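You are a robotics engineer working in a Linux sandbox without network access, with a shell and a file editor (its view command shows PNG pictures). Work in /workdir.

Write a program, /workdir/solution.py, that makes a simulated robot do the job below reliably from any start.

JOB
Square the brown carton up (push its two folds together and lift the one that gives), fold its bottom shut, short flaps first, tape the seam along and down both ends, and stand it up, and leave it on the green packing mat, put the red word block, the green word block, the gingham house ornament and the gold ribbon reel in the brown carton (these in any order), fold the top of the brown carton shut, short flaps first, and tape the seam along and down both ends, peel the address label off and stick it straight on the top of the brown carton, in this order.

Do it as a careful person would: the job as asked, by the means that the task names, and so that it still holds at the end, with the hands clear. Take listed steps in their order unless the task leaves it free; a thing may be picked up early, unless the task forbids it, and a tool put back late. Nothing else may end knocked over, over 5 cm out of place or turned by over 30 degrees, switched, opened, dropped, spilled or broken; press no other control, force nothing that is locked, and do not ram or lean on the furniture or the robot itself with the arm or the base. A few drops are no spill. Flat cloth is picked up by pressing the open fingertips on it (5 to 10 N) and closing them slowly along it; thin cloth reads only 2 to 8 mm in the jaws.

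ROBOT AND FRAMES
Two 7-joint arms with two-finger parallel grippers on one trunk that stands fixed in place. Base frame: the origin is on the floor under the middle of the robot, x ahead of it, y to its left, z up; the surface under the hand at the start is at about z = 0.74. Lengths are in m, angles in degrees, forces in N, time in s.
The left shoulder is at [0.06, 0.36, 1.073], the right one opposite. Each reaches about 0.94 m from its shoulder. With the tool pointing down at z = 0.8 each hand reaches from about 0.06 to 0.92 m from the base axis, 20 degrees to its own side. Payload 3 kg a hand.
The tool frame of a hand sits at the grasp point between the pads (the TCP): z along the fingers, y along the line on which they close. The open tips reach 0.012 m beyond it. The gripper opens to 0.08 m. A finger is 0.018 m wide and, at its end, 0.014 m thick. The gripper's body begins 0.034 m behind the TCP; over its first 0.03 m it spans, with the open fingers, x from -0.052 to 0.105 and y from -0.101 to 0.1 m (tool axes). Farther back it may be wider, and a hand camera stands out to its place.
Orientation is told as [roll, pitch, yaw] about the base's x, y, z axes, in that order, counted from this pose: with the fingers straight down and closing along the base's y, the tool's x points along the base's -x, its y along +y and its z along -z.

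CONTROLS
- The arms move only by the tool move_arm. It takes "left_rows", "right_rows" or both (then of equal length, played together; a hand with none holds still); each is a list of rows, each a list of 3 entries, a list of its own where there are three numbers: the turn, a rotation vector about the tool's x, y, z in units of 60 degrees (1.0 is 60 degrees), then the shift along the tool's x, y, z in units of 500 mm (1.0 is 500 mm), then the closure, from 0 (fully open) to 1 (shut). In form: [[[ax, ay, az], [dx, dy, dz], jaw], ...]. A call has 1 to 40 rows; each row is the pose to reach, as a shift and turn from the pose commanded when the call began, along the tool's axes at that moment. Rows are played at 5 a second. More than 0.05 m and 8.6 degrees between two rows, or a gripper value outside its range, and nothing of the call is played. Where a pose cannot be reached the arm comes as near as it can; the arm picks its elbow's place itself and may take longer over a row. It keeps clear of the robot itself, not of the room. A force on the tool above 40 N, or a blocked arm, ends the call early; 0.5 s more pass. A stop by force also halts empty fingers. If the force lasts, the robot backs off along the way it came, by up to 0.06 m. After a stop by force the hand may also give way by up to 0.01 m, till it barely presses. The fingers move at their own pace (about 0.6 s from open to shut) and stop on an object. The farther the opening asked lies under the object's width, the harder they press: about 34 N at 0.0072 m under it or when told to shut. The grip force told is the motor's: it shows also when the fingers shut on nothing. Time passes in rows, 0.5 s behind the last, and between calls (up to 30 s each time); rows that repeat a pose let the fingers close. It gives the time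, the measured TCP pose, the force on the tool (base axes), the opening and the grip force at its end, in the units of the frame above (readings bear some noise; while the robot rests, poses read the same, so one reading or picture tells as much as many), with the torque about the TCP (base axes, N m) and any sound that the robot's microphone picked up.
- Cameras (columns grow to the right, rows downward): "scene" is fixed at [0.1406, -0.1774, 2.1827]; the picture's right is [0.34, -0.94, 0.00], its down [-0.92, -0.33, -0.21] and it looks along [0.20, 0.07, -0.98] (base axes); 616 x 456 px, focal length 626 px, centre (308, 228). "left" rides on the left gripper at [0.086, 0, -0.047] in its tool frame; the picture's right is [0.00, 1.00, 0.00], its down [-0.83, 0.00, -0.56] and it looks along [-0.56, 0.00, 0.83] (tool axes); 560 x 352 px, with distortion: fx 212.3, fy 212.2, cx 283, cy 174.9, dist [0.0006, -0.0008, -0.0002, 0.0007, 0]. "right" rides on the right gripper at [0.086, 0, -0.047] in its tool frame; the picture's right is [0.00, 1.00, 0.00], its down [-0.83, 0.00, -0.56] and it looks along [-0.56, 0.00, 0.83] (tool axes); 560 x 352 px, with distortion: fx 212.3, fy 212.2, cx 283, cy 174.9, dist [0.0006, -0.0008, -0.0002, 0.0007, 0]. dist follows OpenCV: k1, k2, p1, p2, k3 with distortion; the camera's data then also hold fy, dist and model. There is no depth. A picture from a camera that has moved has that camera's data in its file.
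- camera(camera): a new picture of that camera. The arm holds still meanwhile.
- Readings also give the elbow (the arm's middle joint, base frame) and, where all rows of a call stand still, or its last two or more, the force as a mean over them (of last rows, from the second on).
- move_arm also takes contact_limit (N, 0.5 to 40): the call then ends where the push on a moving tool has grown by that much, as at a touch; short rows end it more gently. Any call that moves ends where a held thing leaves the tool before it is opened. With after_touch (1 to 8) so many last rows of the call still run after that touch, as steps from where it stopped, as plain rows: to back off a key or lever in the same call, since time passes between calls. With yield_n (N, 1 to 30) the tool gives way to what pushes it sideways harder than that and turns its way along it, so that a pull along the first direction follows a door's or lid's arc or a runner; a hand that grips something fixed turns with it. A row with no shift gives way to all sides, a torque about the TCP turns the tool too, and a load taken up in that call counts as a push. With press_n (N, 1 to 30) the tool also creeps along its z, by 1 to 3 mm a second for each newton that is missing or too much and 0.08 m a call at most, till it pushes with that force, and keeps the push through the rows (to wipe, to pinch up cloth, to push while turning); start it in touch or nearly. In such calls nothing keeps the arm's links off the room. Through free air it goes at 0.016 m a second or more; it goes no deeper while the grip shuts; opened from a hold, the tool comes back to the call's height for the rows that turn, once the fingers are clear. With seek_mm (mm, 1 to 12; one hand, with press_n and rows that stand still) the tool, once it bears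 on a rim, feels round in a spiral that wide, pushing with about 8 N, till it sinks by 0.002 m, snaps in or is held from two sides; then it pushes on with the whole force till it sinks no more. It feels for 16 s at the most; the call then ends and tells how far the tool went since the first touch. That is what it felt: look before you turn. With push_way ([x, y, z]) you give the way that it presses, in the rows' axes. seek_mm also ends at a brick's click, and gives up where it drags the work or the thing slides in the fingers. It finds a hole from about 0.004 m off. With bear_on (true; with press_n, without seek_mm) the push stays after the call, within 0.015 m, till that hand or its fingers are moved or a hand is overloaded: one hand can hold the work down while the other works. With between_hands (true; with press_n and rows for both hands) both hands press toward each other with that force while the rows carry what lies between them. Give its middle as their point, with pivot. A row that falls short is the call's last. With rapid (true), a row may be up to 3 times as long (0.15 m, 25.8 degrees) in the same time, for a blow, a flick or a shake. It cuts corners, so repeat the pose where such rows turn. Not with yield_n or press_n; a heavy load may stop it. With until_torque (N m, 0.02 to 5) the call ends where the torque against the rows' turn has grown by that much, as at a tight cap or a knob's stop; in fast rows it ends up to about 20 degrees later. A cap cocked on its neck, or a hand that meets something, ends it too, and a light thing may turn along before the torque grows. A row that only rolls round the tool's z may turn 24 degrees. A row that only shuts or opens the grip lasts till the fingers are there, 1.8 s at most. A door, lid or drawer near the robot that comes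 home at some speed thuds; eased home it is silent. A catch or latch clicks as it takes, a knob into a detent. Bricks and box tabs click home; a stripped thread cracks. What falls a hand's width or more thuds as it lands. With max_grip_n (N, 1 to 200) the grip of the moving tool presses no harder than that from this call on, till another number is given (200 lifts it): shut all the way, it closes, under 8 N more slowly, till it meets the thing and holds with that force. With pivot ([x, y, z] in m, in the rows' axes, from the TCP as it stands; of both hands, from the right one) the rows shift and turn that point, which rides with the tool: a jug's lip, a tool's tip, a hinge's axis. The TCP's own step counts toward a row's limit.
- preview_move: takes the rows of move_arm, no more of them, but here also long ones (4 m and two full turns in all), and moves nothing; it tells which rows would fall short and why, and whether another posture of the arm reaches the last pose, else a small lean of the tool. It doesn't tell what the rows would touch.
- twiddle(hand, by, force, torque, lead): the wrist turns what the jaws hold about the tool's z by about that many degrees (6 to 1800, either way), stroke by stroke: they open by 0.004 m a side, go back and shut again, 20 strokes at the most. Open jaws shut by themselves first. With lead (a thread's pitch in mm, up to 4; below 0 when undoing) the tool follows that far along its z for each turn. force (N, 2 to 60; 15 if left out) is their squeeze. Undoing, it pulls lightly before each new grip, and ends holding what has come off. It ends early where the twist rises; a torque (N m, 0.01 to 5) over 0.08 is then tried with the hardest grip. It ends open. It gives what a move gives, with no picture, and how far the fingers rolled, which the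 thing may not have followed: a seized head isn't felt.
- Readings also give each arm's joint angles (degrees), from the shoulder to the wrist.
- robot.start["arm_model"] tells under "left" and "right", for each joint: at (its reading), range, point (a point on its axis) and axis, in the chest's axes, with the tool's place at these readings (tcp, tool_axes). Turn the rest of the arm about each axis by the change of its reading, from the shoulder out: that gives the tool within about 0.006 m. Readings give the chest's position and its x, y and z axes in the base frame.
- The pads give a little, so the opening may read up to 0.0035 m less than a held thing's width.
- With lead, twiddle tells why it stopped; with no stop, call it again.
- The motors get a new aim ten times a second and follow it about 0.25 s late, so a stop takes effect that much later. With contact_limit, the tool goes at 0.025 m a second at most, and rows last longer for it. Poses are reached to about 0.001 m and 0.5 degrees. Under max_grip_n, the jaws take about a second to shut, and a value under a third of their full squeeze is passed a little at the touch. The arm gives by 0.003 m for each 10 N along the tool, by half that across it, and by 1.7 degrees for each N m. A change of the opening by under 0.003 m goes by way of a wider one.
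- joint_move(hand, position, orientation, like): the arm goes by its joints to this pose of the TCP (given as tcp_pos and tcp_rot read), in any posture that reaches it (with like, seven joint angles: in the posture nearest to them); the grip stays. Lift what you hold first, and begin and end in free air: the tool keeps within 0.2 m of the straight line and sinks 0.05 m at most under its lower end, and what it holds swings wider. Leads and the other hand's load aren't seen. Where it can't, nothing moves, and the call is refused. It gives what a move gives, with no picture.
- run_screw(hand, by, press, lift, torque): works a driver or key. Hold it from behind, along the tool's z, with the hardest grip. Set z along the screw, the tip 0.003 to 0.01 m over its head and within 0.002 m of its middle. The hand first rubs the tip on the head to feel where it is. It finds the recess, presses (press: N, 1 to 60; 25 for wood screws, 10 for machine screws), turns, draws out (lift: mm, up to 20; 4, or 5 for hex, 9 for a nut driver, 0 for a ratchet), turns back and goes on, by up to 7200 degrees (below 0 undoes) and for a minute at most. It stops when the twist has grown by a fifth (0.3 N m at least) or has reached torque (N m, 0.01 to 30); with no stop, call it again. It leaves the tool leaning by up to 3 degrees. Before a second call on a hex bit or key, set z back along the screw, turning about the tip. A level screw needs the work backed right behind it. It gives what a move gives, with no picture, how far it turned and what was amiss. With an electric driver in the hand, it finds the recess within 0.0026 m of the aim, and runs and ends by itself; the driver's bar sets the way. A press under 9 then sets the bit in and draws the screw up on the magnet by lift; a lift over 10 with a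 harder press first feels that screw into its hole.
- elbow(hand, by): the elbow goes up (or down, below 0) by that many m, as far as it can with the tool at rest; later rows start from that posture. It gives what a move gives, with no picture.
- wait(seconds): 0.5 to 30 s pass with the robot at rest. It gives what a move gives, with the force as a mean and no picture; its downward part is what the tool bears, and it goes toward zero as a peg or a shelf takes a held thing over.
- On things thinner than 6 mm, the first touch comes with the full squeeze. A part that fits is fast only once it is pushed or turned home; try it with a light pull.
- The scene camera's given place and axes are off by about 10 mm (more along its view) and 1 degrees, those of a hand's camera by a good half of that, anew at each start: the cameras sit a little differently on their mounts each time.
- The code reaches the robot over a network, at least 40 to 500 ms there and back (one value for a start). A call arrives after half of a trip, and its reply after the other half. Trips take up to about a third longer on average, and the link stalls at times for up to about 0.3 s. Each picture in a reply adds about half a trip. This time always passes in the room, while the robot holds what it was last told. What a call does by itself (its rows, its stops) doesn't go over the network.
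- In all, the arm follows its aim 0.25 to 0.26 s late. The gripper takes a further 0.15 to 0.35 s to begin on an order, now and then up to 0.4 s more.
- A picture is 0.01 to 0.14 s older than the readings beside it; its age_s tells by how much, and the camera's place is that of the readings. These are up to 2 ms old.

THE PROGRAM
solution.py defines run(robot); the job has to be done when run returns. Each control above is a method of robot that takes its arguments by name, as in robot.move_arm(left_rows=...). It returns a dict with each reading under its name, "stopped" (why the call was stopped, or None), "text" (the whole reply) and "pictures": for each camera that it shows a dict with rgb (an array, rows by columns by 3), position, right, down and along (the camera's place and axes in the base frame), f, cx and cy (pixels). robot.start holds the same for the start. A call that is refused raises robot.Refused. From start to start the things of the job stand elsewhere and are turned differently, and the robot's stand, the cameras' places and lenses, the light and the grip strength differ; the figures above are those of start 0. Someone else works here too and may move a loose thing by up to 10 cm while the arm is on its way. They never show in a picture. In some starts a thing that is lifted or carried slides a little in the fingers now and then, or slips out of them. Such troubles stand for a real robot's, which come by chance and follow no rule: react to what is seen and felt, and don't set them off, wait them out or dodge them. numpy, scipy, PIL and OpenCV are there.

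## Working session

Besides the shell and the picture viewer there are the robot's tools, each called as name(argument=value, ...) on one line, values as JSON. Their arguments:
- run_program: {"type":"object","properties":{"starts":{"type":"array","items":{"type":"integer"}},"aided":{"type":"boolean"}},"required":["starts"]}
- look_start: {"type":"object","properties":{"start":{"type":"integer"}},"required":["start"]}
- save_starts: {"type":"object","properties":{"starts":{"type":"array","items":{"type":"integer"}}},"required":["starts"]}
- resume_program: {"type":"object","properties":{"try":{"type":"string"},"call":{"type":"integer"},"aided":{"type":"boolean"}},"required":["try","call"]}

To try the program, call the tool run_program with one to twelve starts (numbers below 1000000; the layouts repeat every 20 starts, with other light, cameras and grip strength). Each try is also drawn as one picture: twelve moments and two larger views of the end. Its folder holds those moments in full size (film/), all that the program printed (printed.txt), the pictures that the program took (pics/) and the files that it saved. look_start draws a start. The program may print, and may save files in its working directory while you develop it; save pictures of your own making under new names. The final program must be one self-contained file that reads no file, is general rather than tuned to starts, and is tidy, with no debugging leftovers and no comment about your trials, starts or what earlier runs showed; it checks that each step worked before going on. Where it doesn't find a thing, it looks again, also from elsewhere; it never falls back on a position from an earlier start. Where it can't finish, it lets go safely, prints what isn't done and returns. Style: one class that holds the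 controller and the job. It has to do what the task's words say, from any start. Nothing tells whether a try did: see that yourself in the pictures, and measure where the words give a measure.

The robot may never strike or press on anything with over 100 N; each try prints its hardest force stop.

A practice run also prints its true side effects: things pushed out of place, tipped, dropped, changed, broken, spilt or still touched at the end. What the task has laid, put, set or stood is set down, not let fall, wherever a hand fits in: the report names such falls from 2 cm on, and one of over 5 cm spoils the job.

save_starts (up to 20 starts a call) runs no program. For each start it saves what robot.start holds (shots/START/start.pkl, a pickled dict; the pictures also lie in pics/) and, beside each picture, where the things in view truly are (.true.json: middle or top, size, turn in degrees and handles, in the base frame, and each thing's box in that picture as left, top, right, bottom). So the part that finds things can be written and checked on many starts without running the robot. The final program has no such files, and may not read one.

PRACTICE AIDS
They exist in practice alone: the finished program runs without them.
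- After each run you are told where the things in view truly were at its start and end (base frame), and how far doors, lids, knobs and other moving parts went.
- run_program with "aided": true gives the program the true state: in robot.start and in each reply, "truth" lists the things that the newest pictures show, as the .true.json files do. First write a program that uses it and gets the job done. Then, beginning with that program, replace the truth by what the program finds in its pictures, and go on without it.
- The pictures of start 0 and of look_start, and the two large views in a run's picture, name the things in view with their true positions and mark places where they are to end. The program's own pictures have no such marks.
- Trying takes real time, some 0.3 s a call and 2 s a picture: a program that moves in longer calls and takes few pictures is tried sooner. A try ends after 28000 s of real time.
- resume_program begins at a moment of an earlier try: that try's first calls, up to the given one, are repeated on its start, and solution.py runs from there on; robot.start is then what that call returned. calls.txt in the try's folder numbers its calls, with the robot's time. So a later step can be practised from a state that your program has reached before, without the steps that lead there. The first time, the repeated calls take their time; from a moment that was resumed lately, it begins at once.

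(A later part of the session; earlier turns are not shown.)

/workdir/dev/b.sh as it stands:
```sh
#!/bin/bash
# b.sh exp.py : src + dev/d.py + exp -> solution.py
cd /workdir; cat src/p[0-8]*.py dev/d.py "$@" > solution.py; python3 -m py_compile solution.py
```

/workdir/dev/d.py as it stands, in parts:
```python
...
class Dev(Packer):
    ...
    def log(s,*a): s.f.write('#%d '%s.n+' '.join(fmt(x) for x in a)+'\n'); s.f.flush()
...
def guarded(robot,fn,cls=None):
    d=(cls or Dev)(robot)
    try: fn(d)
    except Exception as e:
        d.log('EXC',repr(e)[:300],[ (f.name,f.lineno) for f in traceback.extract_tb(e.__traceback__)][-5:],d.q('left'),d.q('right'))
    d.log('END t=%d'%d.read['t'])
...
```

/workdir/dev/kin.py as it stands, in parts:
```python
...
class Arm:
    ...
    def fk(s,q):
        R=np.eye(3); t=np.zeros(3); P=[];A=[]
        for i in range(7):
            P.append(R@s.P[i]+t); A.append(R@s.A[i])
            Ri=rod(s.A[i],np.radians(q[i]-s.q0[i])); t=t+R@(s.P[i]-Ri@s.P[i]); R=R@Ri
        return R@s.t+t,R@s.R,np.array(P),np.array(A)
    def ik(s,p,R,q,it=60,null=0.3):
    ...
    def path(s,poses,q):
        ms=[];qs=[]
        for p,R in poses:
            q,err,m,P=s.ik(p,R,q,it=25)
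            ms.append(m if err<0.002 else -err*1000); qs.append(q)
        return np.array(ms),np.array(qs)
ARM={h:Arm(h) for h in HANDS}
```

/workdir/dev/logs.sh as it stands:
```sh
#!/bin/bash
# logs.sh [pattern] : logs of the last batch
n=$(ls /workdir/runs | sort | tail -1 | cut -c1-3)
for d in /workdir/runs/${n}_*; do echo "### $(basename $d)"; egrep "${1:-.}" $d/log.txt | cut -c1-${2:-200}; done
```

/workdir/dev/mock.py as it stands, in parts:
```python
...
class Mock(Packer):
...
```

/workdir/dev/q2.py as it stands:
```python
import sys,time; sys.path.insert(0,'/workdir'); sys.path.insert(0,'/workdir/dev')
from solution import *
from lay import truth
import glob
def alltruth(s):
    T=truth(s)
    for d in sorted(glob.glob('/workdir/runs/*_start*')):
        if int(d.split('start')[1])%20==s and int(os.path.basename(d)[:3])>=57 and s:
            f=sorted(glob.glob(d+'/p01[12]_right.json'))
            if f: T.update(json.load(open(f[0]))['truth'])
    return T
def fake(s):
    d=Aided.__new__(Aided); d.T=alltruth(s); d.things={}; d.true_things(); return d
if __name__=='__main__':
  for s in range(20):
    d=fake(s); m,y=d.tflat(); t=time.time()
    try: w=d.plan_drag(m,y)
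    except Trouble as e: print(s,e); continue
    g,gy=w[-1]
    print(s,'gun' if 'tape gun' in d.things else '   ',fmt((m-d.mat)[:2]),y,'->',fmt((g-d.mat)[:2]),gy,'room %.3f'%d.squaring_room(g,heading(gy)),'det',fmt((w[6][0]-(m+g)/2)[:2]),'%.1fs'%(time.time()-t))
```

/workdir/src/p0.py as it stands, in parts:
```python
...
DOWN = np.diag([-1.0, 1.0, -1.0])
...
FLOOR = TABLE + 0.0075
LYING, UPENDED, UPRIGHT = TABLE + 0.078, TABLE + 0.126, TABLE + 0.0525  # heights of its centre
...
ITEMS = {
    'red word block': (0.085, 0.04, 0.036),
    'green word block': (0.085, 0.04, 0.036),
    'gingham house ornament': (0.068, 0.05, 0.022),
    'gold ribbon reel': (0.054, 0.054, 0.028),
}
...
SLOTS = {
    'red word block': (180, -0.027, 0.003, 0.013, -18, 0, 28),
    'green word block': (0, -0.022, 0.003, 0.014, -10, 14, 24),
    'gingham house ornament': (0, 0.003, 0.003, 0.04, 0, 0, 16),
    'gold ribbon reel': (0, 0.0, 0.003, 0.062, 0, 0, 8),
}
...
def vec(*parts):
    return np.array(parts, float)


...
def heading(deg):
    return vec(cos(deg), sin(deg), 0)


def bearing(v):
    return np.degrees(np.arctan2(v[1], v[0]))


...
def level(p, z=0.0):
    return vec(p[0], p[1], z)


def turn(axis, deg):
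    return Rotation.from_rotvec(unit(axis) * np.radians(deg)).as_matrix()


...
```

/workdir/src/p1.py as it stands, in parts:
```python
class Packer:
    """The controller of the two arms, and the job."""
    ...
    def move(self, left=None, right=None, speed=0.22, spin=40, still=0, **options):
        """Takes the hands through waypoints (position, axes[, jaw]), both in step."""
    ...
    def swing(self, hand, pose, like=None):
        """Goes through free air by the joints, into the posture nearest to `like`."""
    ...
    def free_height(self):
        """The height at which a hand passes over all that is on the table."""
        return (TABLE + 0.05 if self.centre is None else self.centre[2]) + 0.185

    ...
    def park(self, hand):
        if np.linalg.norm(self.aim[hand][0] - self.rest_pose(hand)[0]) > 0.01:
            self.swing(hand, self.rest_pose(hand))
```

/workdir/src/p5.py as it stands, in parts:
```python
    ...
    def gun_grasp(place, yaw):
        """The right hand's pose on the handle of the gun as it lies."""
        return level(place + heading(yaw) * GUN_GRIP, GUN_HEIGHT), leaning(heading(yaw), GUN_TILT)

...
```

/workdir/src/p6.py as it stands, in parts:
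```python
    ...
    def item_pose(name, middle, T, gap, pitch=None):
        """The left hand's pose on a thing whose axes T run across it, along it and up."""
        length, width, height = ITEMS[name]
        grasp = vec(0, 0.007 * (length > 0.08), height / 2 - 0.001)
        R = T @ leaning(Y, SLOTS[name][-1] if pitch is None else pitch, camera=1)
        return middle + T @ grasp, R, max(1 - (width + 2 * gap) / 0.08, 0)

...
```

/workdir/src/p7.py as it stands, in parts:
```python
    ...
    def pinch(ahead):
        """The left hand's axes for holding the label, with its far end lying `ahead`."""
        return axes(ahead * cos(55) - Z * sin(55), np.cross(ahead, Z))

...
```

```bash
cd /workdir; cat dev/kin.py dev/mock.py dev/m4.py; cat runs/064_start61/log.txt | cut -c1-600
```

```text
import numpy as np, pickle, sys
sys.path.insert(0,'/workdir/dev')
from core import *
AM=pickle.load(open('/workdir/shots/0/start.pkl','rb'))['arm_model']
CH=V(0,0,1.0729)
def rod(a,t):
    K=np.array([[0,-a[2],a[1]],[a[2],0,-a[0]],[-a[1],a[0],0]]); return np.eye(3)+np.sin(t)*K+(1-np.cos(t))*K@K
class Arm:
    def __init__(s,h):
        m=AM[h]; s.q0=np.array(m['at']); s.lo,s.hi=np.array(m['range']).T
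        s.P=np.array(m['point'])+CH; s.A=np.array([unit(a) for a in m['axis']]); s.t=np.array(m['tcp'])+CH; s.R=Rot.from_matrix(np.array(m['tool_axes']).T).as_matrix()
    def fk(s,q):
        R=np.eye(3); t=np.zeros(3); P=[];A=[]
        for i in range(7):
            P.append(R@s.P[i]+t); A.append(R@s.A[i])
            Ri=rod(s.A[i],np.radians(q[i]-s.q0[i])); t=t+R@(s.P[i]-Ri@s.P[i]); R=R@Ri
        return R@s.t+t,R@s.R,np.array(P),np.array(A)
    def ik(s,p,R,q,it=60,null=0.3):
        q=np.array(q,float); mid=(s.lo+s.hi)/2; half=(s.hi-s.lo)/2
        for k in range(it):
            t,Rr,P,A=s.fk(q)
            e=np.r_[p-t,0.3*Rot.from_matrix(R@Rr.T).as_rotvec()]
            J=np.vstack([np.cross(A,t-P).T,0.3*A.T])
            Ji=J.T@np.linalg.inv(J@J.T+1e-4*np.eye(6))
            g=-((q-mid)/half)**5*(null if k<it-8 else 0)
            dq=Ji@e+(np.eye(7)-Ji@J)@g
            dq*=min(1,0.3/(np.abs(dq).max()+1e-9))
            q=np.clip(q+np.degrees(dq),s.lo,s.hi)
        t,Rr,P,A=s.fk(q)
        err=np.linalg.norm(p-t)+0.3*np.linalg.norm(Rot.from_matrix(R@Rr.T).as_rotvec())
        return q,err,np.minimum(q-s.lo,s.hi-q).min(),P
    def sols(s,p,R,n=12,seed=0):
        rng=np.random.default_rng(seed); out=[]
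        for k in range(n):
            q=s.q0+(rng.normal(size=7)*V(50,30,50,20,70,40,80) if k else 0)
            q,err,m,P=s.ik(p,R,np.clip(q,s.lo,s.hi))
            if err<0.002 and P[3][2]>0.95 and all(np.abs(q-o[0]).max()>40 for o in out): out.append((q,m,P))
        return sorted(out,key=lambda o:-o[1])
    def path(s,poses,q):
        ms=[];qs=[]
        for p,R in poses:
            q,err,m,P=s.ik(p,R,q,it=25)
            ms.append(m if err<0.002 else -err*1000); qs.append(q)
        return np.array(ms),np.array(qs)
ARM={h:Arm(h) for h in HANDS}
import sys; sys.path.insert(0,'/workdir'); sys.path.insert(0,'/workdir/dev')
import kin
from solution import *
from q2 import alltruth
K=np.linspace(0,1,8)[:,None]
def links(h,q):
    t,R,P,A=kin.ARM[h].fk(q); e=P[1]+A[2]*np.sign(A[2]@(P[3]-P[1]))*0.316; f=P[4]-A[4]*np.sign(A[4]@(P[4]-P[3]))*0.3
    segs=[(P[1],P[1]+(e-P[1])*0.8),(P[3]-0.05*A[3],P[3]+0.05*A[3]),(f,P[4]),(P[4]-0.04*A[5],P[4]+0.04*A[5]),(t-R[:,2]*0.12,t-R[:,2]*0.25)]
    return np.vstack([a+K*(b-a) for a,b in segs])
BOX=np.array([(x,y,z) for x in(-.025,.025) for y in np.linspace(-.102,.102,9) for z in(-.037,-.1)])
class Mock(Packer):
    def __init__(s,lay):
        s.T=alltruth(lay); s.things={}; Dev.true_things(s); s.sounds=''; s.centre=None
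        if 'tape gun' not in s.things: s.things['tape gun']=(s.mat+vec(-0.04,-0.32,0),5)
        s.qs={h:kin.ARM[h].q0.copy() for h in HANDS}; s.aim={h:s.rest_pose(h) for h in HANDS}; s.jaw={h:0. for h in HANDS}; s.read={}
        s.rep={}; s.stage('init'); s.skip=()
        for h in HANDS: s.swing(h,s.aim[h])
    def stage(s,n): 
        s.cur=s.rep.setdefault(n,dict(m=99,c=1,a=1,hh=1))
        if n!='init' and n[0]!='+': s.park('left'); s.park('right')
    def pose(s,h): return s.aim[h]
    def force(s,h): return s.u*SIDE[h]*5
    def check(s,hs):
        c=s.cur
        for h in hs:
            q,err,m,P=kin.ARM[h].ik(*s.aim[h],s.qs[h],it=10,null=0.1)
            if err>0.002: q,err,m,P=kin.ARM[h].ik(*s.aim[h],q,it=40,null=0.1)
            s.qs[h]=q; m=m if err<0.002 else -err*1000
            if m<c['m']: c['m']=m; c['q']=h[0]+str(np.round(q).astype(int).tolist())+fmt(s.aim[h][0])+str([(f.name,f.lineno) for f in traceback.extract_stack() if 'solution' in f.filename and f.name not in('move','swing','move_one','move_both','work','look','hover')][-2:])
            pts=hand_points(*s.aim[h],s.jaw[h])
            for k,v in s.things.items():
                if k in s.skip: continue
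                d=clearance(pts,{k:v})
                if d<c['c']: c['c']=d; c['w']=h[0]+':'+k.split()[-1]
            d=pts[:len(HAND_HULL),2].min()-TABLE
            if d<c['c']: c['c']=d; c['w']=h[0]+':table'
        c['a']=min(c['a'],np.linalg.norm(links('left',s.qs['left'])[:,None]-links('right',s.qs['right'])[None],axis=-1).min())
        a,b=[np.vstack([hand_points(*s.aim[h],s.jaw[h]),s.aim[h][0]+BOX@s.aim[h][1].T]) for h in HANDS]
        c['hh']=min(c['hh'],np.linalg.norm(a[:,None]-b[None],axis=-1).min())
    def play(s,rows,opt):
        n=len(next(iter(rows.values())))
        for i in sorted(set(range(2,n,3))|{n-1}):
            for h in rows: s.aim[h],s.jaw[h]=rows[h][i][:2],rows[h][i][2]
            s.check(rows)
        return {'stopped':'x' if 'contact_limit' in opt else None}
    class robot:
        class Refused(Exception): pass
    def call(s,control,**a):
        if control=='joint_move':
            h=a['hand']; R=Rotation.from_euler('xyz',a['orientation'],degrees=True).as_matrix()@DOWN
            A=kin.ARM[h]; q,err=A.ik(vec(*a['position']),R,np.clip(a['like'],A.lo,A.hi),null=0.02)[:2]
            if err>0.002: q=min([o[0] for o in A.sols(vec(*a['position']),R)]+[q+1000],key=lambda q:np.linalg.norm(q-a['like']))
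            s.qs[h]=q; s.aim[h]=(vec(*a['position']),R); s.check([h])
        return {'stopped':None}
def report(fn,lays=range(20)):
    import multiprocessing as mp
    global FN; FN=fn
    with mp.Pool(2) as p: R=p.map(one,list(lays))
    for l,r in zip(lays,R):
        if len(r)<10: print('SHORT',l)
    for st in max(R,key=len):
        if st=='init': continue
        rs=[(l,r[st]) for l,r in zip(lays,R) if st in r]
        f=lambda k,n,g:' '.join(g(l,r) for l,r in sorted(rs,key=lambda x:x[1][k])[:n])
        w=min(rs,key=lambda x:x[1]['m'])[1]
        print('%-8s'%st,'joint',f('m',3,lambda l,r:'%d:%.0f'%(l,r['m'])),w.get('q'),'| clr',f('c',3,lambda l,r:'%d:%.0f%s'%(l,r['c']*1000,r.get('w'))),'| arm',f('a',1,lambda l,r:'%d:%.0f'%(l,r['a']*1000)),'| hand',f('hh',1,lambda l,r:'%d:%.0f'%(l,r['hh']*1000)))
def one(l):
    m=Mock(l); FN(m); return m.rep
from mock import *
import mock
class M(Mock):
    def __init__(s,l):
        s.flaps={(a,h):0 for a in (LONG,SHORT) for h in HANDS}; s.depth=OPEN_END; s.gun_home=s.carried=None
        super().__init__(l); s.read={'left_grip_width':0.04,'right_grip_width':0.022}; s.flat=Aided.tflat(s)
    def stage(s,n): s.cur=s.rep.setdefault(n,dict(m=99,c=1,a=1,hh=1))
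    def picture(s,h): return {'eye':Z,'axes':np.eye(3)}
    def match(s,*a): return True
    def find_flat(s): s.look_at(level(s.mat,TABLE+0.08)); return s.flat
    def drag_flat(s,way): s.touch=True; super().drag_flat(way); s.touch=False; s.flat=way[-1]
    touch=False
    def play(s,rows,opt): super().play(rows,opt); return {'stopped':'x' if s.touch and 'contact_limit' in opt else None}
    def force(s,h): return (s.u if s.centre is not None else heading(s.flat[1]))*SIDE[h]*14
    def raise_walls(s,m,u):
        s.hover(lambda h,a:(lambda p,R,j:(m+p,R,j))(*s.fold_pose(h,u,a)),(2,)); s.u=u; s.centre=level(m+u*(0.09-FLAT_L/2+HALF_L),LYING); s.rise(*HANDS)
    def find_carton(s,*a):
        c=s.cur; s.stage('look'); s.look_at(s.centre+0.05*Z); s.cur=c
    def fit(s,*a): return np.zeros(3),0,1
    def label_on_top(s): s.look_at(s.centre+0.05*Z); return s.centre+SHUT_END*Z-0.034*X,-90
    def run_roller(s,pose,normal,gain,offset,stations,push):
        s.move(right=[pose(x,offset-0.008) for x in stations]); return offset-0.008
    def persist(s,step,*a):
        if step==s.survey: return
        s.skip=a or {'tape':('tape gun',),'label':('label feeder',)}.get(step.__name__,())
        s.stage(step.__name__[:7]+(a[0][:3] if a else str(int(s.depth==SHUT_END)))); step(*a)
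def one(l):
    m=M(l); m.work(); return m.rep
mock.one=one
report(None,[int(a) for a in sys.argv[1:]] or range(20))
#1 [-29,-28,0,148,9,45,-27] 0.022 {'left': 0.0, 'right': 1.0}
#2 eft_contact_force: [0.7, 0.1, -0.6]
left_ft_torque: [-0.01, 0.0, -0.04]
left_grip_width: 0.0799
left_grip_force: 0.0
left_joint angles: [17.5, -24.5, 0.3, 142.5, 0.2, 62.0, 17.4]
left_elbow: [0.0066, 0.3773, 1.3964]
right_tcp_pos: [0.4495, -0.5625, 0.8091]
right_tcp_rot: [-0.2, -17.1, -7.1]
right_contact_force: [0.0, -0.9, -0.3]
right_ft_torque: [0.01, 0.03, 0.01]
right_grip_width: 0.0
right_grip_force: 34.7
right_joint angles: [-28.2, 17.1, 10.7, 146.4, 81.4, 0.0, -92.6]
right_elbow: [0.2172, -0.4264, 1.3522]
right joints allow a turn about the tool's z of: [210.0, -250.0]
chest position: [0.0002, -0.0003, 1.0729]
chest axes: [[1.0, 0.0, -0.0002], [0.0, 1.0, 0.0002], [0.0002, -0.0002, 1.0]]
#2    red tape gun [0.5,-0.568,0.769] 7.000 0
#2 END t=84
```

```bash
cd /workdir/dev; cat > k9.py <<'E'
from mock import *
A=kin.ARM['right']
for l in range(20):
    m=Mock(l); place,yaw=m.things['tape gun']
    p,R=Packer.gun_grasp(place,yaw); out=[]
    az=bearing(p-0.21*R[:,2]-vec(0.06,-0.36,0))
    for sw in (0,1,-1):
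        like=[az-35*sw,15,35*sw,125,70*sw,40,az-yaw-70*sw]
        q=A.ik(p+0.25*Z,R,np.clip(like,A.lo,A.hi),null=0.02)[0]
        ms,qs=A.path([(p+z*Z,R) for z in np.linspace(0.25,0,26)],q)
        out.append('%s->%s m%d dq%d'%(qs[0].round().astype(int).tolist(),qs[-1].round().astype(int).tolist(),ms.min(),abs(np.diff(qs,axis=0)).max()))
    print(l,p.round(2)[:2],int(yaw),' | '.join(out).replace(', ',','))
E
OMP_NUM_THREADS=1 python3 k9.py
```

```text
0 [ 0.46 -0.55] 24 [-34,-18,5,149,24,41,-70]->[-22,23,2,142,78,11,-121] m21 dq3 | [-65,-22,36,148,38,46,-80]->[-32,24,11,143,74,8,-119] m21 dq4 | [13,-25,-43,150,-5,38,-49]->[17,29,-37,141,90,27,-124] m19 dq7
1 [ 0.45 -0.49] -8 [-20,-27,2,160,7,31,-16]->[-48,28,36,156,38,-22,-48] m10 dq16 | [-58,-35,42,157,42,40,-41]->[-112,-59,114,149,115,47,-82] m15 dq6 | [22,-36,-44,158,-36,37,14]->[74,-60,-116,149,-114,40,59] m14 dq4
2 [ 0.56 -0.47] -3 [-14,-9,1,143,6,30,-14]->[-7,30,4,134,73,-2,-74] m27 dq7 | [-50,-12,38,143,19,31,-23]->[-25,31,2,136,-59,-6,39] m27 dq4 | [26,-12,-39,143,-9,30,-4]->[31,36,-34,132,92,17,-81] m27 dq6
3 [ 0.56 -0.6 ] 16 [-34,0,6,130,19,39,-57]->[-23,32,1,127,54,13,-90] m40 dq2 | [-57,0,29,130,19,39,-57]->[-36,33,12,129,37,8,-78] m39 dq2 | [-1,0,-26,130,19,39,-57]->[-4,34,-18,124,69,21,-99] m41 dq2
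4 [ 0.58 -0.5 ] 5 [-19,-4,3,137,12,32,-30]->[-4,32,-4,129,68,6,-79] m33 dq5 | [-49,-5,33,137,16,33,-33]->[-31,32,14,137,-1,-3,-25] m29 dq1 | [17,-5,-33,137,6,31,-26]->[19,36,-27,128,83,17,-86] m34 dq3
5 [ 0.46 -0.5 ] 20 [-27,-23,5,154,22,38,-58]->[-17,23,4,143,92,7,-124] m16 dq5 | [-60,-28,38,152,42,45,-73]->[-25,23,13,143,91,4,-124] m17 dq6 | [19,-31,-44,155,-16,36,-31]->[75,-60,-119,145,-101,33,18] m16 dq8
6 [ 0.47 -0.49] -10 [-19,-24,1,157,6,30,-13]->[20,28,-26,141,111,10,-101] m13 dq15 | [-58,-30,42,155,38,37,-35]->[-114,-61,114,146,114,48,-78] m17 dq12 | [22,-31,-43,155,-32,35,14]->[77,-61,-116,146,-112,41,60] m17 dq5
7 [ 0.48 -0.4 ] 5 [-8,-25,2,158,8,30,-17]->[33,27,-26,142,112,10,-105] m12 dq13 | [-46,-32,42,156,41,39,-40]->[-102,-58,115,148,114,46,-83] m17 dq5 | [34,-33,-44,157,-33,35,12]->[88,-61,-116,147,-112,41,57] m16 dq4
8 [ 0.57 -0.42] 21 [-11,-7,4,140,16,33,-40]->[7,30,-6,132,75,9,-93] m30 dq4 | [-43,-9,35,140,23,35,-46]->[-23,30,19,139,29,-3,-58] m30 dq2 | [30,-9,-37,140,5,32,-33]->[29,34,-28,131,86,20,-97] m31 dq4
9 [ 0.48 -0.34] 3 [2,-25,0,158,1,30,-1]->[-5,24,9,157,12,-19,-12] m11 dq2 | [-38,-33,43,156,38,37,-28]->[-94,-57,116,147,113,42,-72] m16 dq4 | [41,-32,-42,156,-36,36,25]->[95,-63,-114,148,-114,46,68] m15 dq10
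10 [ 0.55 -0.56] 17 [-29,-5,5,136,19,37,-55]->[-15,30,-2,130,65,12,-96] m34 dq3 | [-56,-5,33,136,23,38,-58]->[-31,30,13,133,47,5,-84] m34 dq4 | [10,-6,-33,136,14,36,-51]->[6,33,-24,129,78,21,-103] m35 dq3
11 [ 0.55 -0.51] 6 [-21,-9,3,142,14,32,-35]->[-1,30,-8,132,80,8,-92] m28 dq5 | [-54,-11,36,141,24,34,-42]->[-33,30,19,140,32,-5,-56] m28 dq3 | [20,-11,-39,142,0,31,-25]->[22,34,-31,132,89,19,-95] m29 dq5
12 [ 0.55 -0.41] -20 [-4,-12,-1,146,-9,30,21]->[7,29,-16,144,-21,-9,36] m23 dq2 | [-46,-16,41,146,12,30,7]->[8,29,-18,143,-34,-9,47] m23 dq7 | [31,-15,-38,145,-25,32,33]->[6,30,-1,140,56,-8,-31] m24 dq5
13 [ 0.48 -0.5 ] 5 [-23,-21,4,154,16,32,-37]->[0,25,-9,140,101,8,-112] m17 dq7 | [-58,-26,39,152,39,39,-53]->[-15,25,5,139,101,2,-116] m17 dq11 | [22,-28,-44,153,-21,33,-10]->[78,-60,-118,143,-106,36,39] m18 dq9
14 [ 0.48 -0.45] 5 [-15,-24,3,157,12,31,-27]->[15,25,-16,141,108,8,-111] m14 dq9 | [-52,-30,41,154,40,39,-47]->[-110,-59,114,147,113,49,-89] m17 dq13 | [28,-31,-44,156,-28,34,1]->[82,-60,-117,145,-110,38,49] m17 dq4
15 [ 0.48 -0.45] 5 [-15,-24,3,157,12,31,-27]->[15,25,-16,141,108,8,-111] m14 dq9 | [-52,-30,41,154,40,39,-47]->[-110,-59,114,147,113,49,-89] m17 dq13 | [28,-31,-44,156,-28,34,1]->[82,-60,-117,145,-110,38,49] m17 dq4
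16 [ 0.52 -0.56] -5 [-27,-11,3,144,12,31,-29]->[-5,30,-10,133,85,7,-92] m26 dq6 | [-61,-13,37,143,24,33,-38]->[-39,29,19,142,29,-7,-48] m25 dq2 | [15,-14,-40,144,-6,30,-16]->[19,35,-34,133,93,19,-92] m26 dq6
17 [ 0.48 -0.47] -11 [-15,-22,1,156,3,29,-6]->[-35,28,28,151,43,-19,-45] m14 dq8 | [-55,-29,42,154,35,35,-29]->[-111,-61,115,145,113,46,-73] m18 dq12 | [25,-29,-43,154,-32,34,19]->[81,-62,-116,145,-112,43,64] m17 dq9
18 [ 0.48 -0.51] -10 [-22,-20,2,153,7,30,-16]->[9,28,-18,138,105,7,-99] m17 dq10 | [-60,-25,41,152,34,35,-35]->[-17,27,-13,149,-44,-16,26] m16 dq10 | [20,-26,-43,152,-26,32,8]->[78,-61,-117,142,-109,40,56] m18 dq13
19 [ 0.58 -0.5 ] 5 [-19,-4,3,137,12,32,-30]->[-4,32,-4,129,68,6,-79] m33 dq5 | [-49,-5,33,137,16,33,-33]->[-31,32,14,137,-1,-3,-25] m29 dq1 | [17,-5,-33,137,6,31,-26]->[19,36,-27,128,83,17,-86] m34 dq3
```

```bash
cd /workdir; grep -n "TROUBLE\|==\|EXC" runs/062_start51/log.txt | tail -12 | cut -c1-330; grep -n "TROUBLE\|EXC" runs/062_start47/log.txt runs/062_start54/log.txt | cut -c1-400; sed -n '370,385p' runs/062_start51/calls.txt | cut -c1-300; ls runs/062_start51 | grep state; ls runs/062_start47 | grep state
```

```text
1:#0 == survey t=0
4:#15 == square_up t=18
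11:#111 == turn_bottom_up t=213
14:#143 == fold_shut t=282
19:#195 == tape t=399
28:#298 == stand_up t=593
32:#346 == open_top t=697
35:#370 == pack red word block t=742
46:#398 TROUBLE the left arm cannot get there: it found no way there; nothing moved [('pack', 1239), ('set_down', 1552), ('set_down', 1194)] [61,12,-29,124,-32,34,-96] [-27,-20,1,139,0,61,-26] btf=-46 ftf=-47 lbf=90 ltf=-47 lw=88 rtf=-47 rw=88
54:#423 TROUBLE the left arm cannot get there: it found no way there; nothing moved [('pack', 1239), ('set_down', 1552), ('set_down', 1194)] [61,13,-29,124,-32,35,-96] [-25,-20,0,139,0,62,-25] btf=-46 ftf=-47 lbf=90 ltf=-47 lw=88 rtf=-47 rw=88
62:#448 TROUBLE the left arm cannot get there: it found no way there; nothing moved [('pack', 1239), ('set_down', 1552), ('set_down', 1194)] [62,13,-30,123,-32,35,-95] [-26,-20,1,139,0,61,-26] btf=-46 ftf=-47 lbf=90 ltf=-47 lw=88 rtf=-47 rw=88
70:#473 TROUBLE the left arm cannot get there: it found no way there; nothing moved [('pack', 1239), ('set_down', 1552), ('set_down', 1194)] [61,12,-29,123,-32,37,-93] [-25,-20,-1,139,0,62,-25] btf=-46 ftf=-47 lbf=90 ltf=-47 lw=88 rtf=-47 rw=88
runs/062_start47/log.txt:38:#381 TROUBLE the red word block is not in the hand [('pack', 1235), ('lift', 1186), ('check_hold', 1550)] [37,18,0,147,-26,41,-13] [-13,-26,1,144,1,62,-13] bbf=90 bw=89 lbf=90 ltf=-47 lw=90 rtf=-47
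runs/062_start47/log.txt:85:#646 TROUBLE the left arm cannot get there: it found no way there; nothing moved [('label', 1332), ('lay_label', 1292)] [32,-22,-24,159,-62,12,-208] [-12,-27,0,144,0,62,-12] btf=90 lbf=89 ltf=92 lw=90 rtf=91 rw=90
runs/062_start47/log.txt:93:#667 TROUBLE the label feeder is not seen [('label', 1331), ('peel_label', 1254)] [29,44,9,63,4,88,36] [-12,-26,0,144,0,62,-12] btf=90 fbf=90 ftf=90 lbf=89 ltf=92 lw=90 rtf=91
runs/062_start47/log.txt:101:#687 TROUBLE the label feeder is not seen [('label', 1331), ('peel_label', 1254)] [29,45,9,63,5,88,36] [-13,-26,0,144,0,62,-13] btf=90 fbf=90 ftf=90 lbf=89 ltf=92 lw=90 rtf=91
runs/062_start47/log.txt:109:#707 TROUBLE the label feeder is not seen [('label', 1331), ('peel_label', 1254)] [29,45,9,62,4,88,36] [-12,-26,0,144,0,62,-12] btf=90 fbf=90 ftf=90 lbf=89 ltf=92 lw=90 rtf=91
runs/062_start54/log.txt:85:#647 TROUBLE the left arm cannot get there: it found no way there; nothing moved [('label', 1332), ('lay_label', 1292)] [31,-15,-10,153,-58,16,-196] [-18,-24,0,142,0,62,-18] ftf=90 lbf=89 ltf=90 lw=88 rtf=91 rw=88
runs/062_start54/log.txt:93:#668 TROUBLE the label feeder is not seen [('label', 1331), ('peel_label', 1254)] [36,63,9,31,3,100,41] [-19,-24,0,142,0,62,-19] btf=90 fbf=90 ftf=90 ltf=90 lw=88 rtf=91 rw=88
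370 742.5 s camera
371 746.6 s joint_move
372 748.0 s joint_move
373 748.1 s camera
374 750.5 s joint_move
375 751.9 s move_arm
376 752.0 s camera
377 753.6 s move_arm
378 755.8 s move_arm
379 758.0 s move_arm
380 759.0 s move_arm
381 761.1 s move_arm
382 762.6 s joint_move
383 764.8 s move_arm
384 767.1 s move_arm
385 768.7 s move_arm
state_015_survey.pkl
state_111_square_up.pkl
state_143_turn_bottom_up.pkl
state_195_fold_shut.pkl
state_298_tape.pkl
state_346_stand_up.pkl
state_370_open_top.pkl
state_015_survey.pkl
state_109_square_up.pkl
state_141_turn_bottom_up.pkl
state_193_fold_shut.pkl
state_300_tape.pkl
state_348_stand_up.pkl
state_372_open_top.pkl
state_410_pack.pkl
state_431_pack.pkl
state_452_pack.pkl
state_473_pack.pkl
state_513_fold_shut.pkl
state_618_tape.pkl
state_634_put_on_mat.pkl
```

```bash
cd /workdir; cat > dev/y5.py <<'E'
def tryswing(d,h,pose,like=None,tag=''):
    try: Packer.swing(d,h,pose,like); d.log(tag,'ok',d.q(h),'t=%.1f'%d.read['t']); return True
    except Trouble as e: d.log(tag,'NO',str(e)[-60:],d.q(h)); return False
def job(d):
    d.mat=vec(0.516,-0.235,0); d.park('right'); d.park('left')
    d.u=heading(-90); name='red word block'
    for cy in (-0.26,-0.24,-0.22):
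      for cx in (0.52,0.47):
        d.centre=vec(cx,cy,UPRIGHT)
        facing, along, across, up, roll, yaw, _ = SLOTS[name]
        F = turn(Z, bearing(d.u) + facing)
        middle = level(d.centre, FLOOR) + F @ vec(along, across, up + ITEMS[name][2] / 2)
        p,R,_=d.item_pose(name, middle, F @ turn(Z, yaw) @ turn(Y, -roll), 0.007)
        import kin_stub
E
cat > dev/y5.py <<'E'
def tryswing(d,h,pose,like=None,tag=''):
    try: Packer.swing(d,h,pose,like); d.log(tag,'ok',d.q(h),'t=%.1f'%d.read['t']); return True
    except Trouble as e: d.log(tag,'NO',str(e)[-60:],d.q(h)); return False
START=%s
PEEL=%s
def job(d):
    d.mat=vec(0.516,-0.235,0); d.park('right'); d.park('left')
    d.u=heading(-90); name='red word block'
    for cy,cx in ((-0.26,0.52),(-0.24,0.52),(-0.22,0.52),(-0.26,0.47),(-0.28,0.47)):
        d.centre=vec(cx,cy,UPRIGHT)
        facing, along, across, up, roll, yaw, _ = SLOTS[name]
        F = turn(Z, bearing(d.u) + facing)
        middle = level(d.centre, FLOOR) + F @ vec(along, across, up + ITEMS[name][2] / 2)
        p,R,_=d.item_pose(name, middle, F @ turn(Z, yaw) @ turn(Y, -roll), 0.007)
        tryswing(d,'left',(vec(*START[0]),np.array(START[1])),START[2],'start')
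        goal=level(p,d.free_height()),R; like=[45, 30, 15, 100, 0, 40, facing - 110]
        if not tryswing(d,'left',goal,like,'direct %%s %%s'%%(cx,cy)):
            half=level((goal[0]+d.aim['left'][0])/2,goal[0][2]+0.05)
            tryswing(d,'left',(half,DOWN),None,'half')
            if not tryswing(d,'left',goal,like,'after half'):
                tryswing(d,'left',(goal[0]+0.1*Y,R),like,'near')
                try: d.move(left=goal); d.log('cart',d.q('left'))
                except Trouble as e: d.log('cart',e)
        d.park('left')
    d.centre=vec(0.5,-0.16,UPRIGHT)
    tryswing(d,'left',(vec(*PEEL[0]),np.array(PEEL[1])),PEEL[2],'peel')
    R=d.pinch(d.u); goal=d.centre+vec(-0.034,0,0.22),R; like=[53, 35, -12, 105, 86, 37, -27]
    if not tryswing(d,'left',goal,like,'direct'):
        half=level((goal[0]+d.aim['left'][0])/2,goal[0][2]+0.05)
        tryswing(d,'left',(half,DOWN),None,'half')
        if not tryswing(d,'left',goal,like,'after half'):
            d.park('left'); tryswing(d,'left',goal,like,'after rest')
def run(robot): guarded(robot,job,Dev)
E
cd dev; python3 - <<'E'
import kin,numpy as np
A=kin.ARM['left']; o=[]
for q in ([61,12,-29,124,-32,34,-96],[32,-22,-24,159,-62,12,-208]):
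    t,R,_,_=A.fk(np.array(q,float)); o.append(repr((t.round(4).tolist(),R.round(6).tolist(),q))); print(t)
s=open('y5.py').read()%tuple(o); open('y5.py','w').write(s)
E
cd ..; dev/b.sh dev/y5.py
```

```text
[0.5852361  0.06315964 0.98005982]
[0.49004597 0.23980314 1.01757948]Traceback (most recent call last):
  File "<stdin>", line 5, in <module>
TypeError: must be real number, not str
  File "solution.py", line 1568
    START=%s
          ^
SyntaxError: invalid syntax
```

run_program(starts=[51])

```text
start 51: the program crashed; ended at 0 s after 0 calls; force stops 0; side effects: none; picture: runs/065_start51/film.png
truly, at the start (base frame, m): green packing mat top [0.566, -0.185, 0.74], turned -90.0 degrees; red word block middle [0.44, 0.097, 0.758], turned 170.0 degrees; brown carton inside top [0.642, -0.091, 0.818], turned -147.0 degrees; green word block middle [0.432, 0.179, 0.758], turned -26.0 degrees; gingham house ornament middle [0.454, -0.003, 0.751], turned 96.0 degrees; gold ribbon reel middle [0.646, 0.231, 0.754], turned -152.0 degrees; address label middle [0.684, 0.115, 0.815], turned -90.0 degrees; brown carton back wall middle [0.54, -0.209, 0.751], turned to 178.0 degrees (shut 90.0, open 0.0); brown carton back top flap middle [0.588, -0.284, 0.751], turned to 0.0 degrees (shut 90.0, open 0.0); brown carton back bottom flap middle [0.492, -0.134, 0.751], turned to 0.0 degrees (shut 90.0, open 0.0); brown carton right bottom flap middle [0.464, -0.157, 0.744], turned to -0.0 degrees (shut 90.0, open 0.0); label feeder middle [0.722, 0.115, 0.777], turned -90.0 degrees; brown carton front top flap middle [0.714, -0.203, 0.742], turned to 0.0 degrees (shut 90.0, open 0.0); brown carton left wall middle [0.695, -0.109, 0.748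], turned to 2.0 degrees (shut 90.0, open 0.0); brown carton left top flap middle [0.741, -0.181, 0.748], turned to 0.0 degrees (shut 90.0, open 0.0); red tape gun middle [0.585, -0.488, 0.769], turned 6.0 degrees
truly, at the end (base frame, m): green packing mat top [0.566, -0.185, 0.74], turned -90.0 degrees; red word block middle [0.44, 0.097, 0.758], turned 170.0 degrees; brown carton inside top [0.642, -0.091, 0.818], turned -147.0 degrees; green word block middle [0.432, 0.179, 0.758], turned -26.0 degrees; gingham house ornament middle [0.454, -0.003, 0.751], turned 96.0 degrees; gold ribbon reel middle [0.646, 0.231, 0.754], turned -152.0 degrees; address label middle [0.684, 0.115, 0.815], turned -90.0 degrees; brown carton back wall middle [0.54, -0.209, 0.751], turned to 178.0 degrees (shut 90.0, open 0.0); brown carton back top flap middle [0.588, -0.284, 0.751], turned to 0.0 degrees (shut 90.0, open 0.0); brown carton back bottom flap middle [0.492, -0.134, 0.751], turned to 0.0 degrees (shut 90.0, open 0.0); brown carton right bottom flap middle [0.464, -0.157, 0.744], turned to -0.0 degrees (shut 90.0, open 0.0); label feeder middle [0.722, 0.115, 0.777], turned -90.0 degrees; brown carton front top flap middle [0.714, -0.203, 0.742], turned to 0.0 degrees (shut 90.0, open 0.0); brown carton left wall middle [0.695, -0.109, 0.748], turned to 2.0 degrees (shut 90.0, open 0.0); brown carton left top flap middle [0.741, -0.181, 0.748], turned to 0.0 degrees (shut 90.0, open 0.0); red tape gun middle [0.585, -0.488, 0.769], turned 6.0 degrees
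truly, parts that move: brown carton back wall turns from 90 (shut) to 0 (open) degrees: 178 at the start, 178 to 178 on the way, 178 at the end; brown carton back top flap turns from 90 (shut) to 0 (open) degrees: 0 at the start, 0 to 0 on the way, 0 at the end; brown carton back bottom flap turns from 90 (shut) to 0 (open) degrees: 0 at the start, 0 to 0 on the way, 0 at the end; brown carton right bottom flap turns from 90 (shut) to 0 (open) degrees: -0 at the start, -0 to -0 on the way, -0 at the end; brown carton front top flap turns from 90 (shut) to 0 (open) degrees: 0 at the start, 0 to 0 on the way, 0 at the end; brown carton left wall turns from 90 (shut) to 0 (open) degrees: 2 at the start, 2 to 2 on the way, 2 at the end; brown carton left top flap turns from 90 (shut) to 0 (open) degrees: 0 at the start, 0 to 0 on the way, 0 at the end
Traceback (most recent call last):
  File "solution.py", line 1568
    START=%s
          ^
SyntaxError: invalid syntax
```

```bash
cd /workdir; dev/logs.sh . 200
```

```text
### 065_start51
```

```bash
cd /workdir/dev; python3 - <<'E'
import kin,numpy as np
A=kin.ARM['left']; o=[]
for q in ([61,12,-29,124,-32,34,-96],[32,-22,-24,159,-62,12,-208]):
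    t,R,_,_=A.fk(np.array(q,float)); o.append(repr((t.round(4).tolist(),R.round(6).tolist(),q)))
s=open('y5.py').read().replace('START=%s','START='+o[0]).replace('PEEL=%s','PEEL='+o[1]).replace('%%','%'); open('y5.py','w').write(s)
E
cd ..; dev/b.sh dev/y5.py && python3 -c "import solution" && echo built
```

```text
built
```

run_program(starts=[51], aided=true)

```text
start 51: the program ran to its end; ended at 70 s after 19 calls; force stops 0; side effects: none; picture: runs/066_start51/film.png
truly, at the start (base frame, m): green packing mat top [0.566, -0.185, 0.74], turned -90.0 degrees; red word block middle [0.44, 0.097, 0.758], turned 170.0 degrees; brown carton inside top [0.642, -0.091, 0.818], turned -147.0 degrees; green word block middle [0.432, 0.179, 0.758], turned -26.0 degrees; gingham house ornament middle [0.454, -0.003, 0.751], turned 96.0 degrees; gold ribbon reel middle [0.646, 0.231, 0.754], turned -152.0 degrees; address label middle [0.684, 0.115, 0.815], turned -90.0 degrees; brown carton back wall middle [0.54, -0.209, 0.751], turned to 178.0 degrees (shut 90.0, open 0.0); brown carton back top flap middle [0.588, -0.284, 0.751], turned to 0.0 degrees (shut 90.0, open 0.0); brown carton back bottom flap middle [0.492, -0.134, 0.751], turned to 0.0 degrees (shut 90.0, open 0.0); brown carton right bottom flap middle [0.464, -0.157, 0.744], turned to -0.0 degrees (shut 90.0, open 0.0); label feeder middle [0.722, 0.115, 0.777], turned -90.0 degrees; brown carton front top flap middle [0.714, -0.203, 0.742], turned to 0.0 degrees (shut 90.0, open 0.0); brown carton left wall middle [0.695, -0.109, 0.748], turned to 2.0 degrees (shut 90.0, open 0.0); brown carton left top flap middle [0.741, -0.181, 0.748], turned to 0.0 degrees (shut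 90.0, open 0.0); red tape gun middle [0.585, -0.488, 0.769], turned 6.0 degrees
truly, at the end (base frame, m): green packing mat top [0.566, -0.185, 0.74], turned -90.0 degrees; red word block middle [0.44, 0.097, 0.758], turned 170.0 degrees; brown carton inside top [0.642, -0.091, 0.818], turned -147.0 degrees; green word block middle [0.432, 0.179, 0.758], turned -26.0 degrees; gingham house ornament middle [0.454, -0.003, 0.751], turned 96.0 degrees; gold ribbon reel middle [0.646, 0.231, 0.754], turned -152.0 degrees; address label middle [0.684, 0.115, 0.815], turned -90.0 degrees; brown carton back bottom flap middle [0.492, -0.134, 0.751], turned to 0.0 degrees (shut 90.0, open 0.0); brown carton right bottom flap middle [0.464, -0.157, 0.744], turned to -0.0 degrees (shut 90.0, open 0.0); brown carton back wall middle [0.54, -0.209, 0.751], turned to 178.0 degrees (shut 90.0, open 0.0); brown carton right wall middle [0.51, -0.228, 0.744], turned to 2.0 degrees (shut 90.0, open 0.0); brown carton back top flap middle [0.588, -0.284, 0.751], turned to 0.0 degrees (shut 90.0, open 0.0); brown carton right top flap middle [0.556, -0.3, 0.744], turned to -0.0 degrees (shut 90.0, open 0.0); brown carton front bottom flap middle [0.618, -0.053, 0.742], turned to 0.0 degrees (shut 90.0, open 0.0); brown carton left bottom flap middle [0.649, -0.038, 0.748], turned to 0.0 degrees (shut 90.0, open 0.0); brown carton left wall middle [0.695, -0.109, 0.748], turned to 2.0 degrees (shut 90.0, open 0.0)
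truly, parts that move: brown carton back wall turns from 90 (shut) to 0 (open) degrees: 178 at the start, 178 to 178 on the way, 178 at the end; brown carton back top flap turns from 90 (shut) to 0 (open) degrees: 0 at the start, 0 to 0 on the way, 0 at the end; brown carton back bottom flap turns from 90 (shut) to 0 (open) degrees: 0 at the start, 0 to 0 on the way, 0 at the end; brown carton right bottom flap turns from 90 (shut) to 0 (open) degrees: -0 at the start, -0 to -0 on the way, -0 at the end; brown carton front top flap turns from 90 (shut) to 0 (open) degrees: 0 at the start, 0 to 0 on the way, 0 at the end; brown carton left wall turns from 90 (shut) to 0 (open) degrees: 2 at the start, 2 to 2 on the way, 2 at the end; brown carton left top flap turns from 90 (shut) to 0 (open) degrees: 0 at the start, 0 to 0 on the way, 0 at the end; brown carton left bottom flap turns from 90 (shut) to 0 (open) degrees: 0 at the start, 0 to 0 on the way, 0 at the end
```

```bash
cd /workdir; dev/logs.sh . 200
```

```text
### 066_start51
#3 start ok [62,12,-30,124,-32,34,-96] t=7.4
#4 direct 0.52 -0.26 ok [37,69,32,30,3,89,47] t=11.6
#6 start ok [63,12,-31,124,-32,34,-96] t=19.0
#7 direct 0.52 -0.24 ok [35,57,24,50,12,82,42] t=23.0
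#9 start ok [61,12,-29,124,-32,34,-96] t=29.8
#10 direct 0.52 -0.22 ok [32,53,25,58,12,79,41] t=33.8
#12 start ok [62,12,-30,124,-31,34,-97] t=40.4
#13 direct 0.47 -0.26 ok [36,51,25,62,14,74,44] t=44.4
#15 start ok [62,12,-30,124,-32,34,-96] t=50.9
#16 direct 0.47 -0.28 ok [39,56,24,53,13,77,46] t=55.0
#18 peel ok [32,-22,-24,159,-63,12,-207] t=64.4
#19 direct ok [65,15,-15,116,52,32,10] t=70.2
#19 END t=70
```

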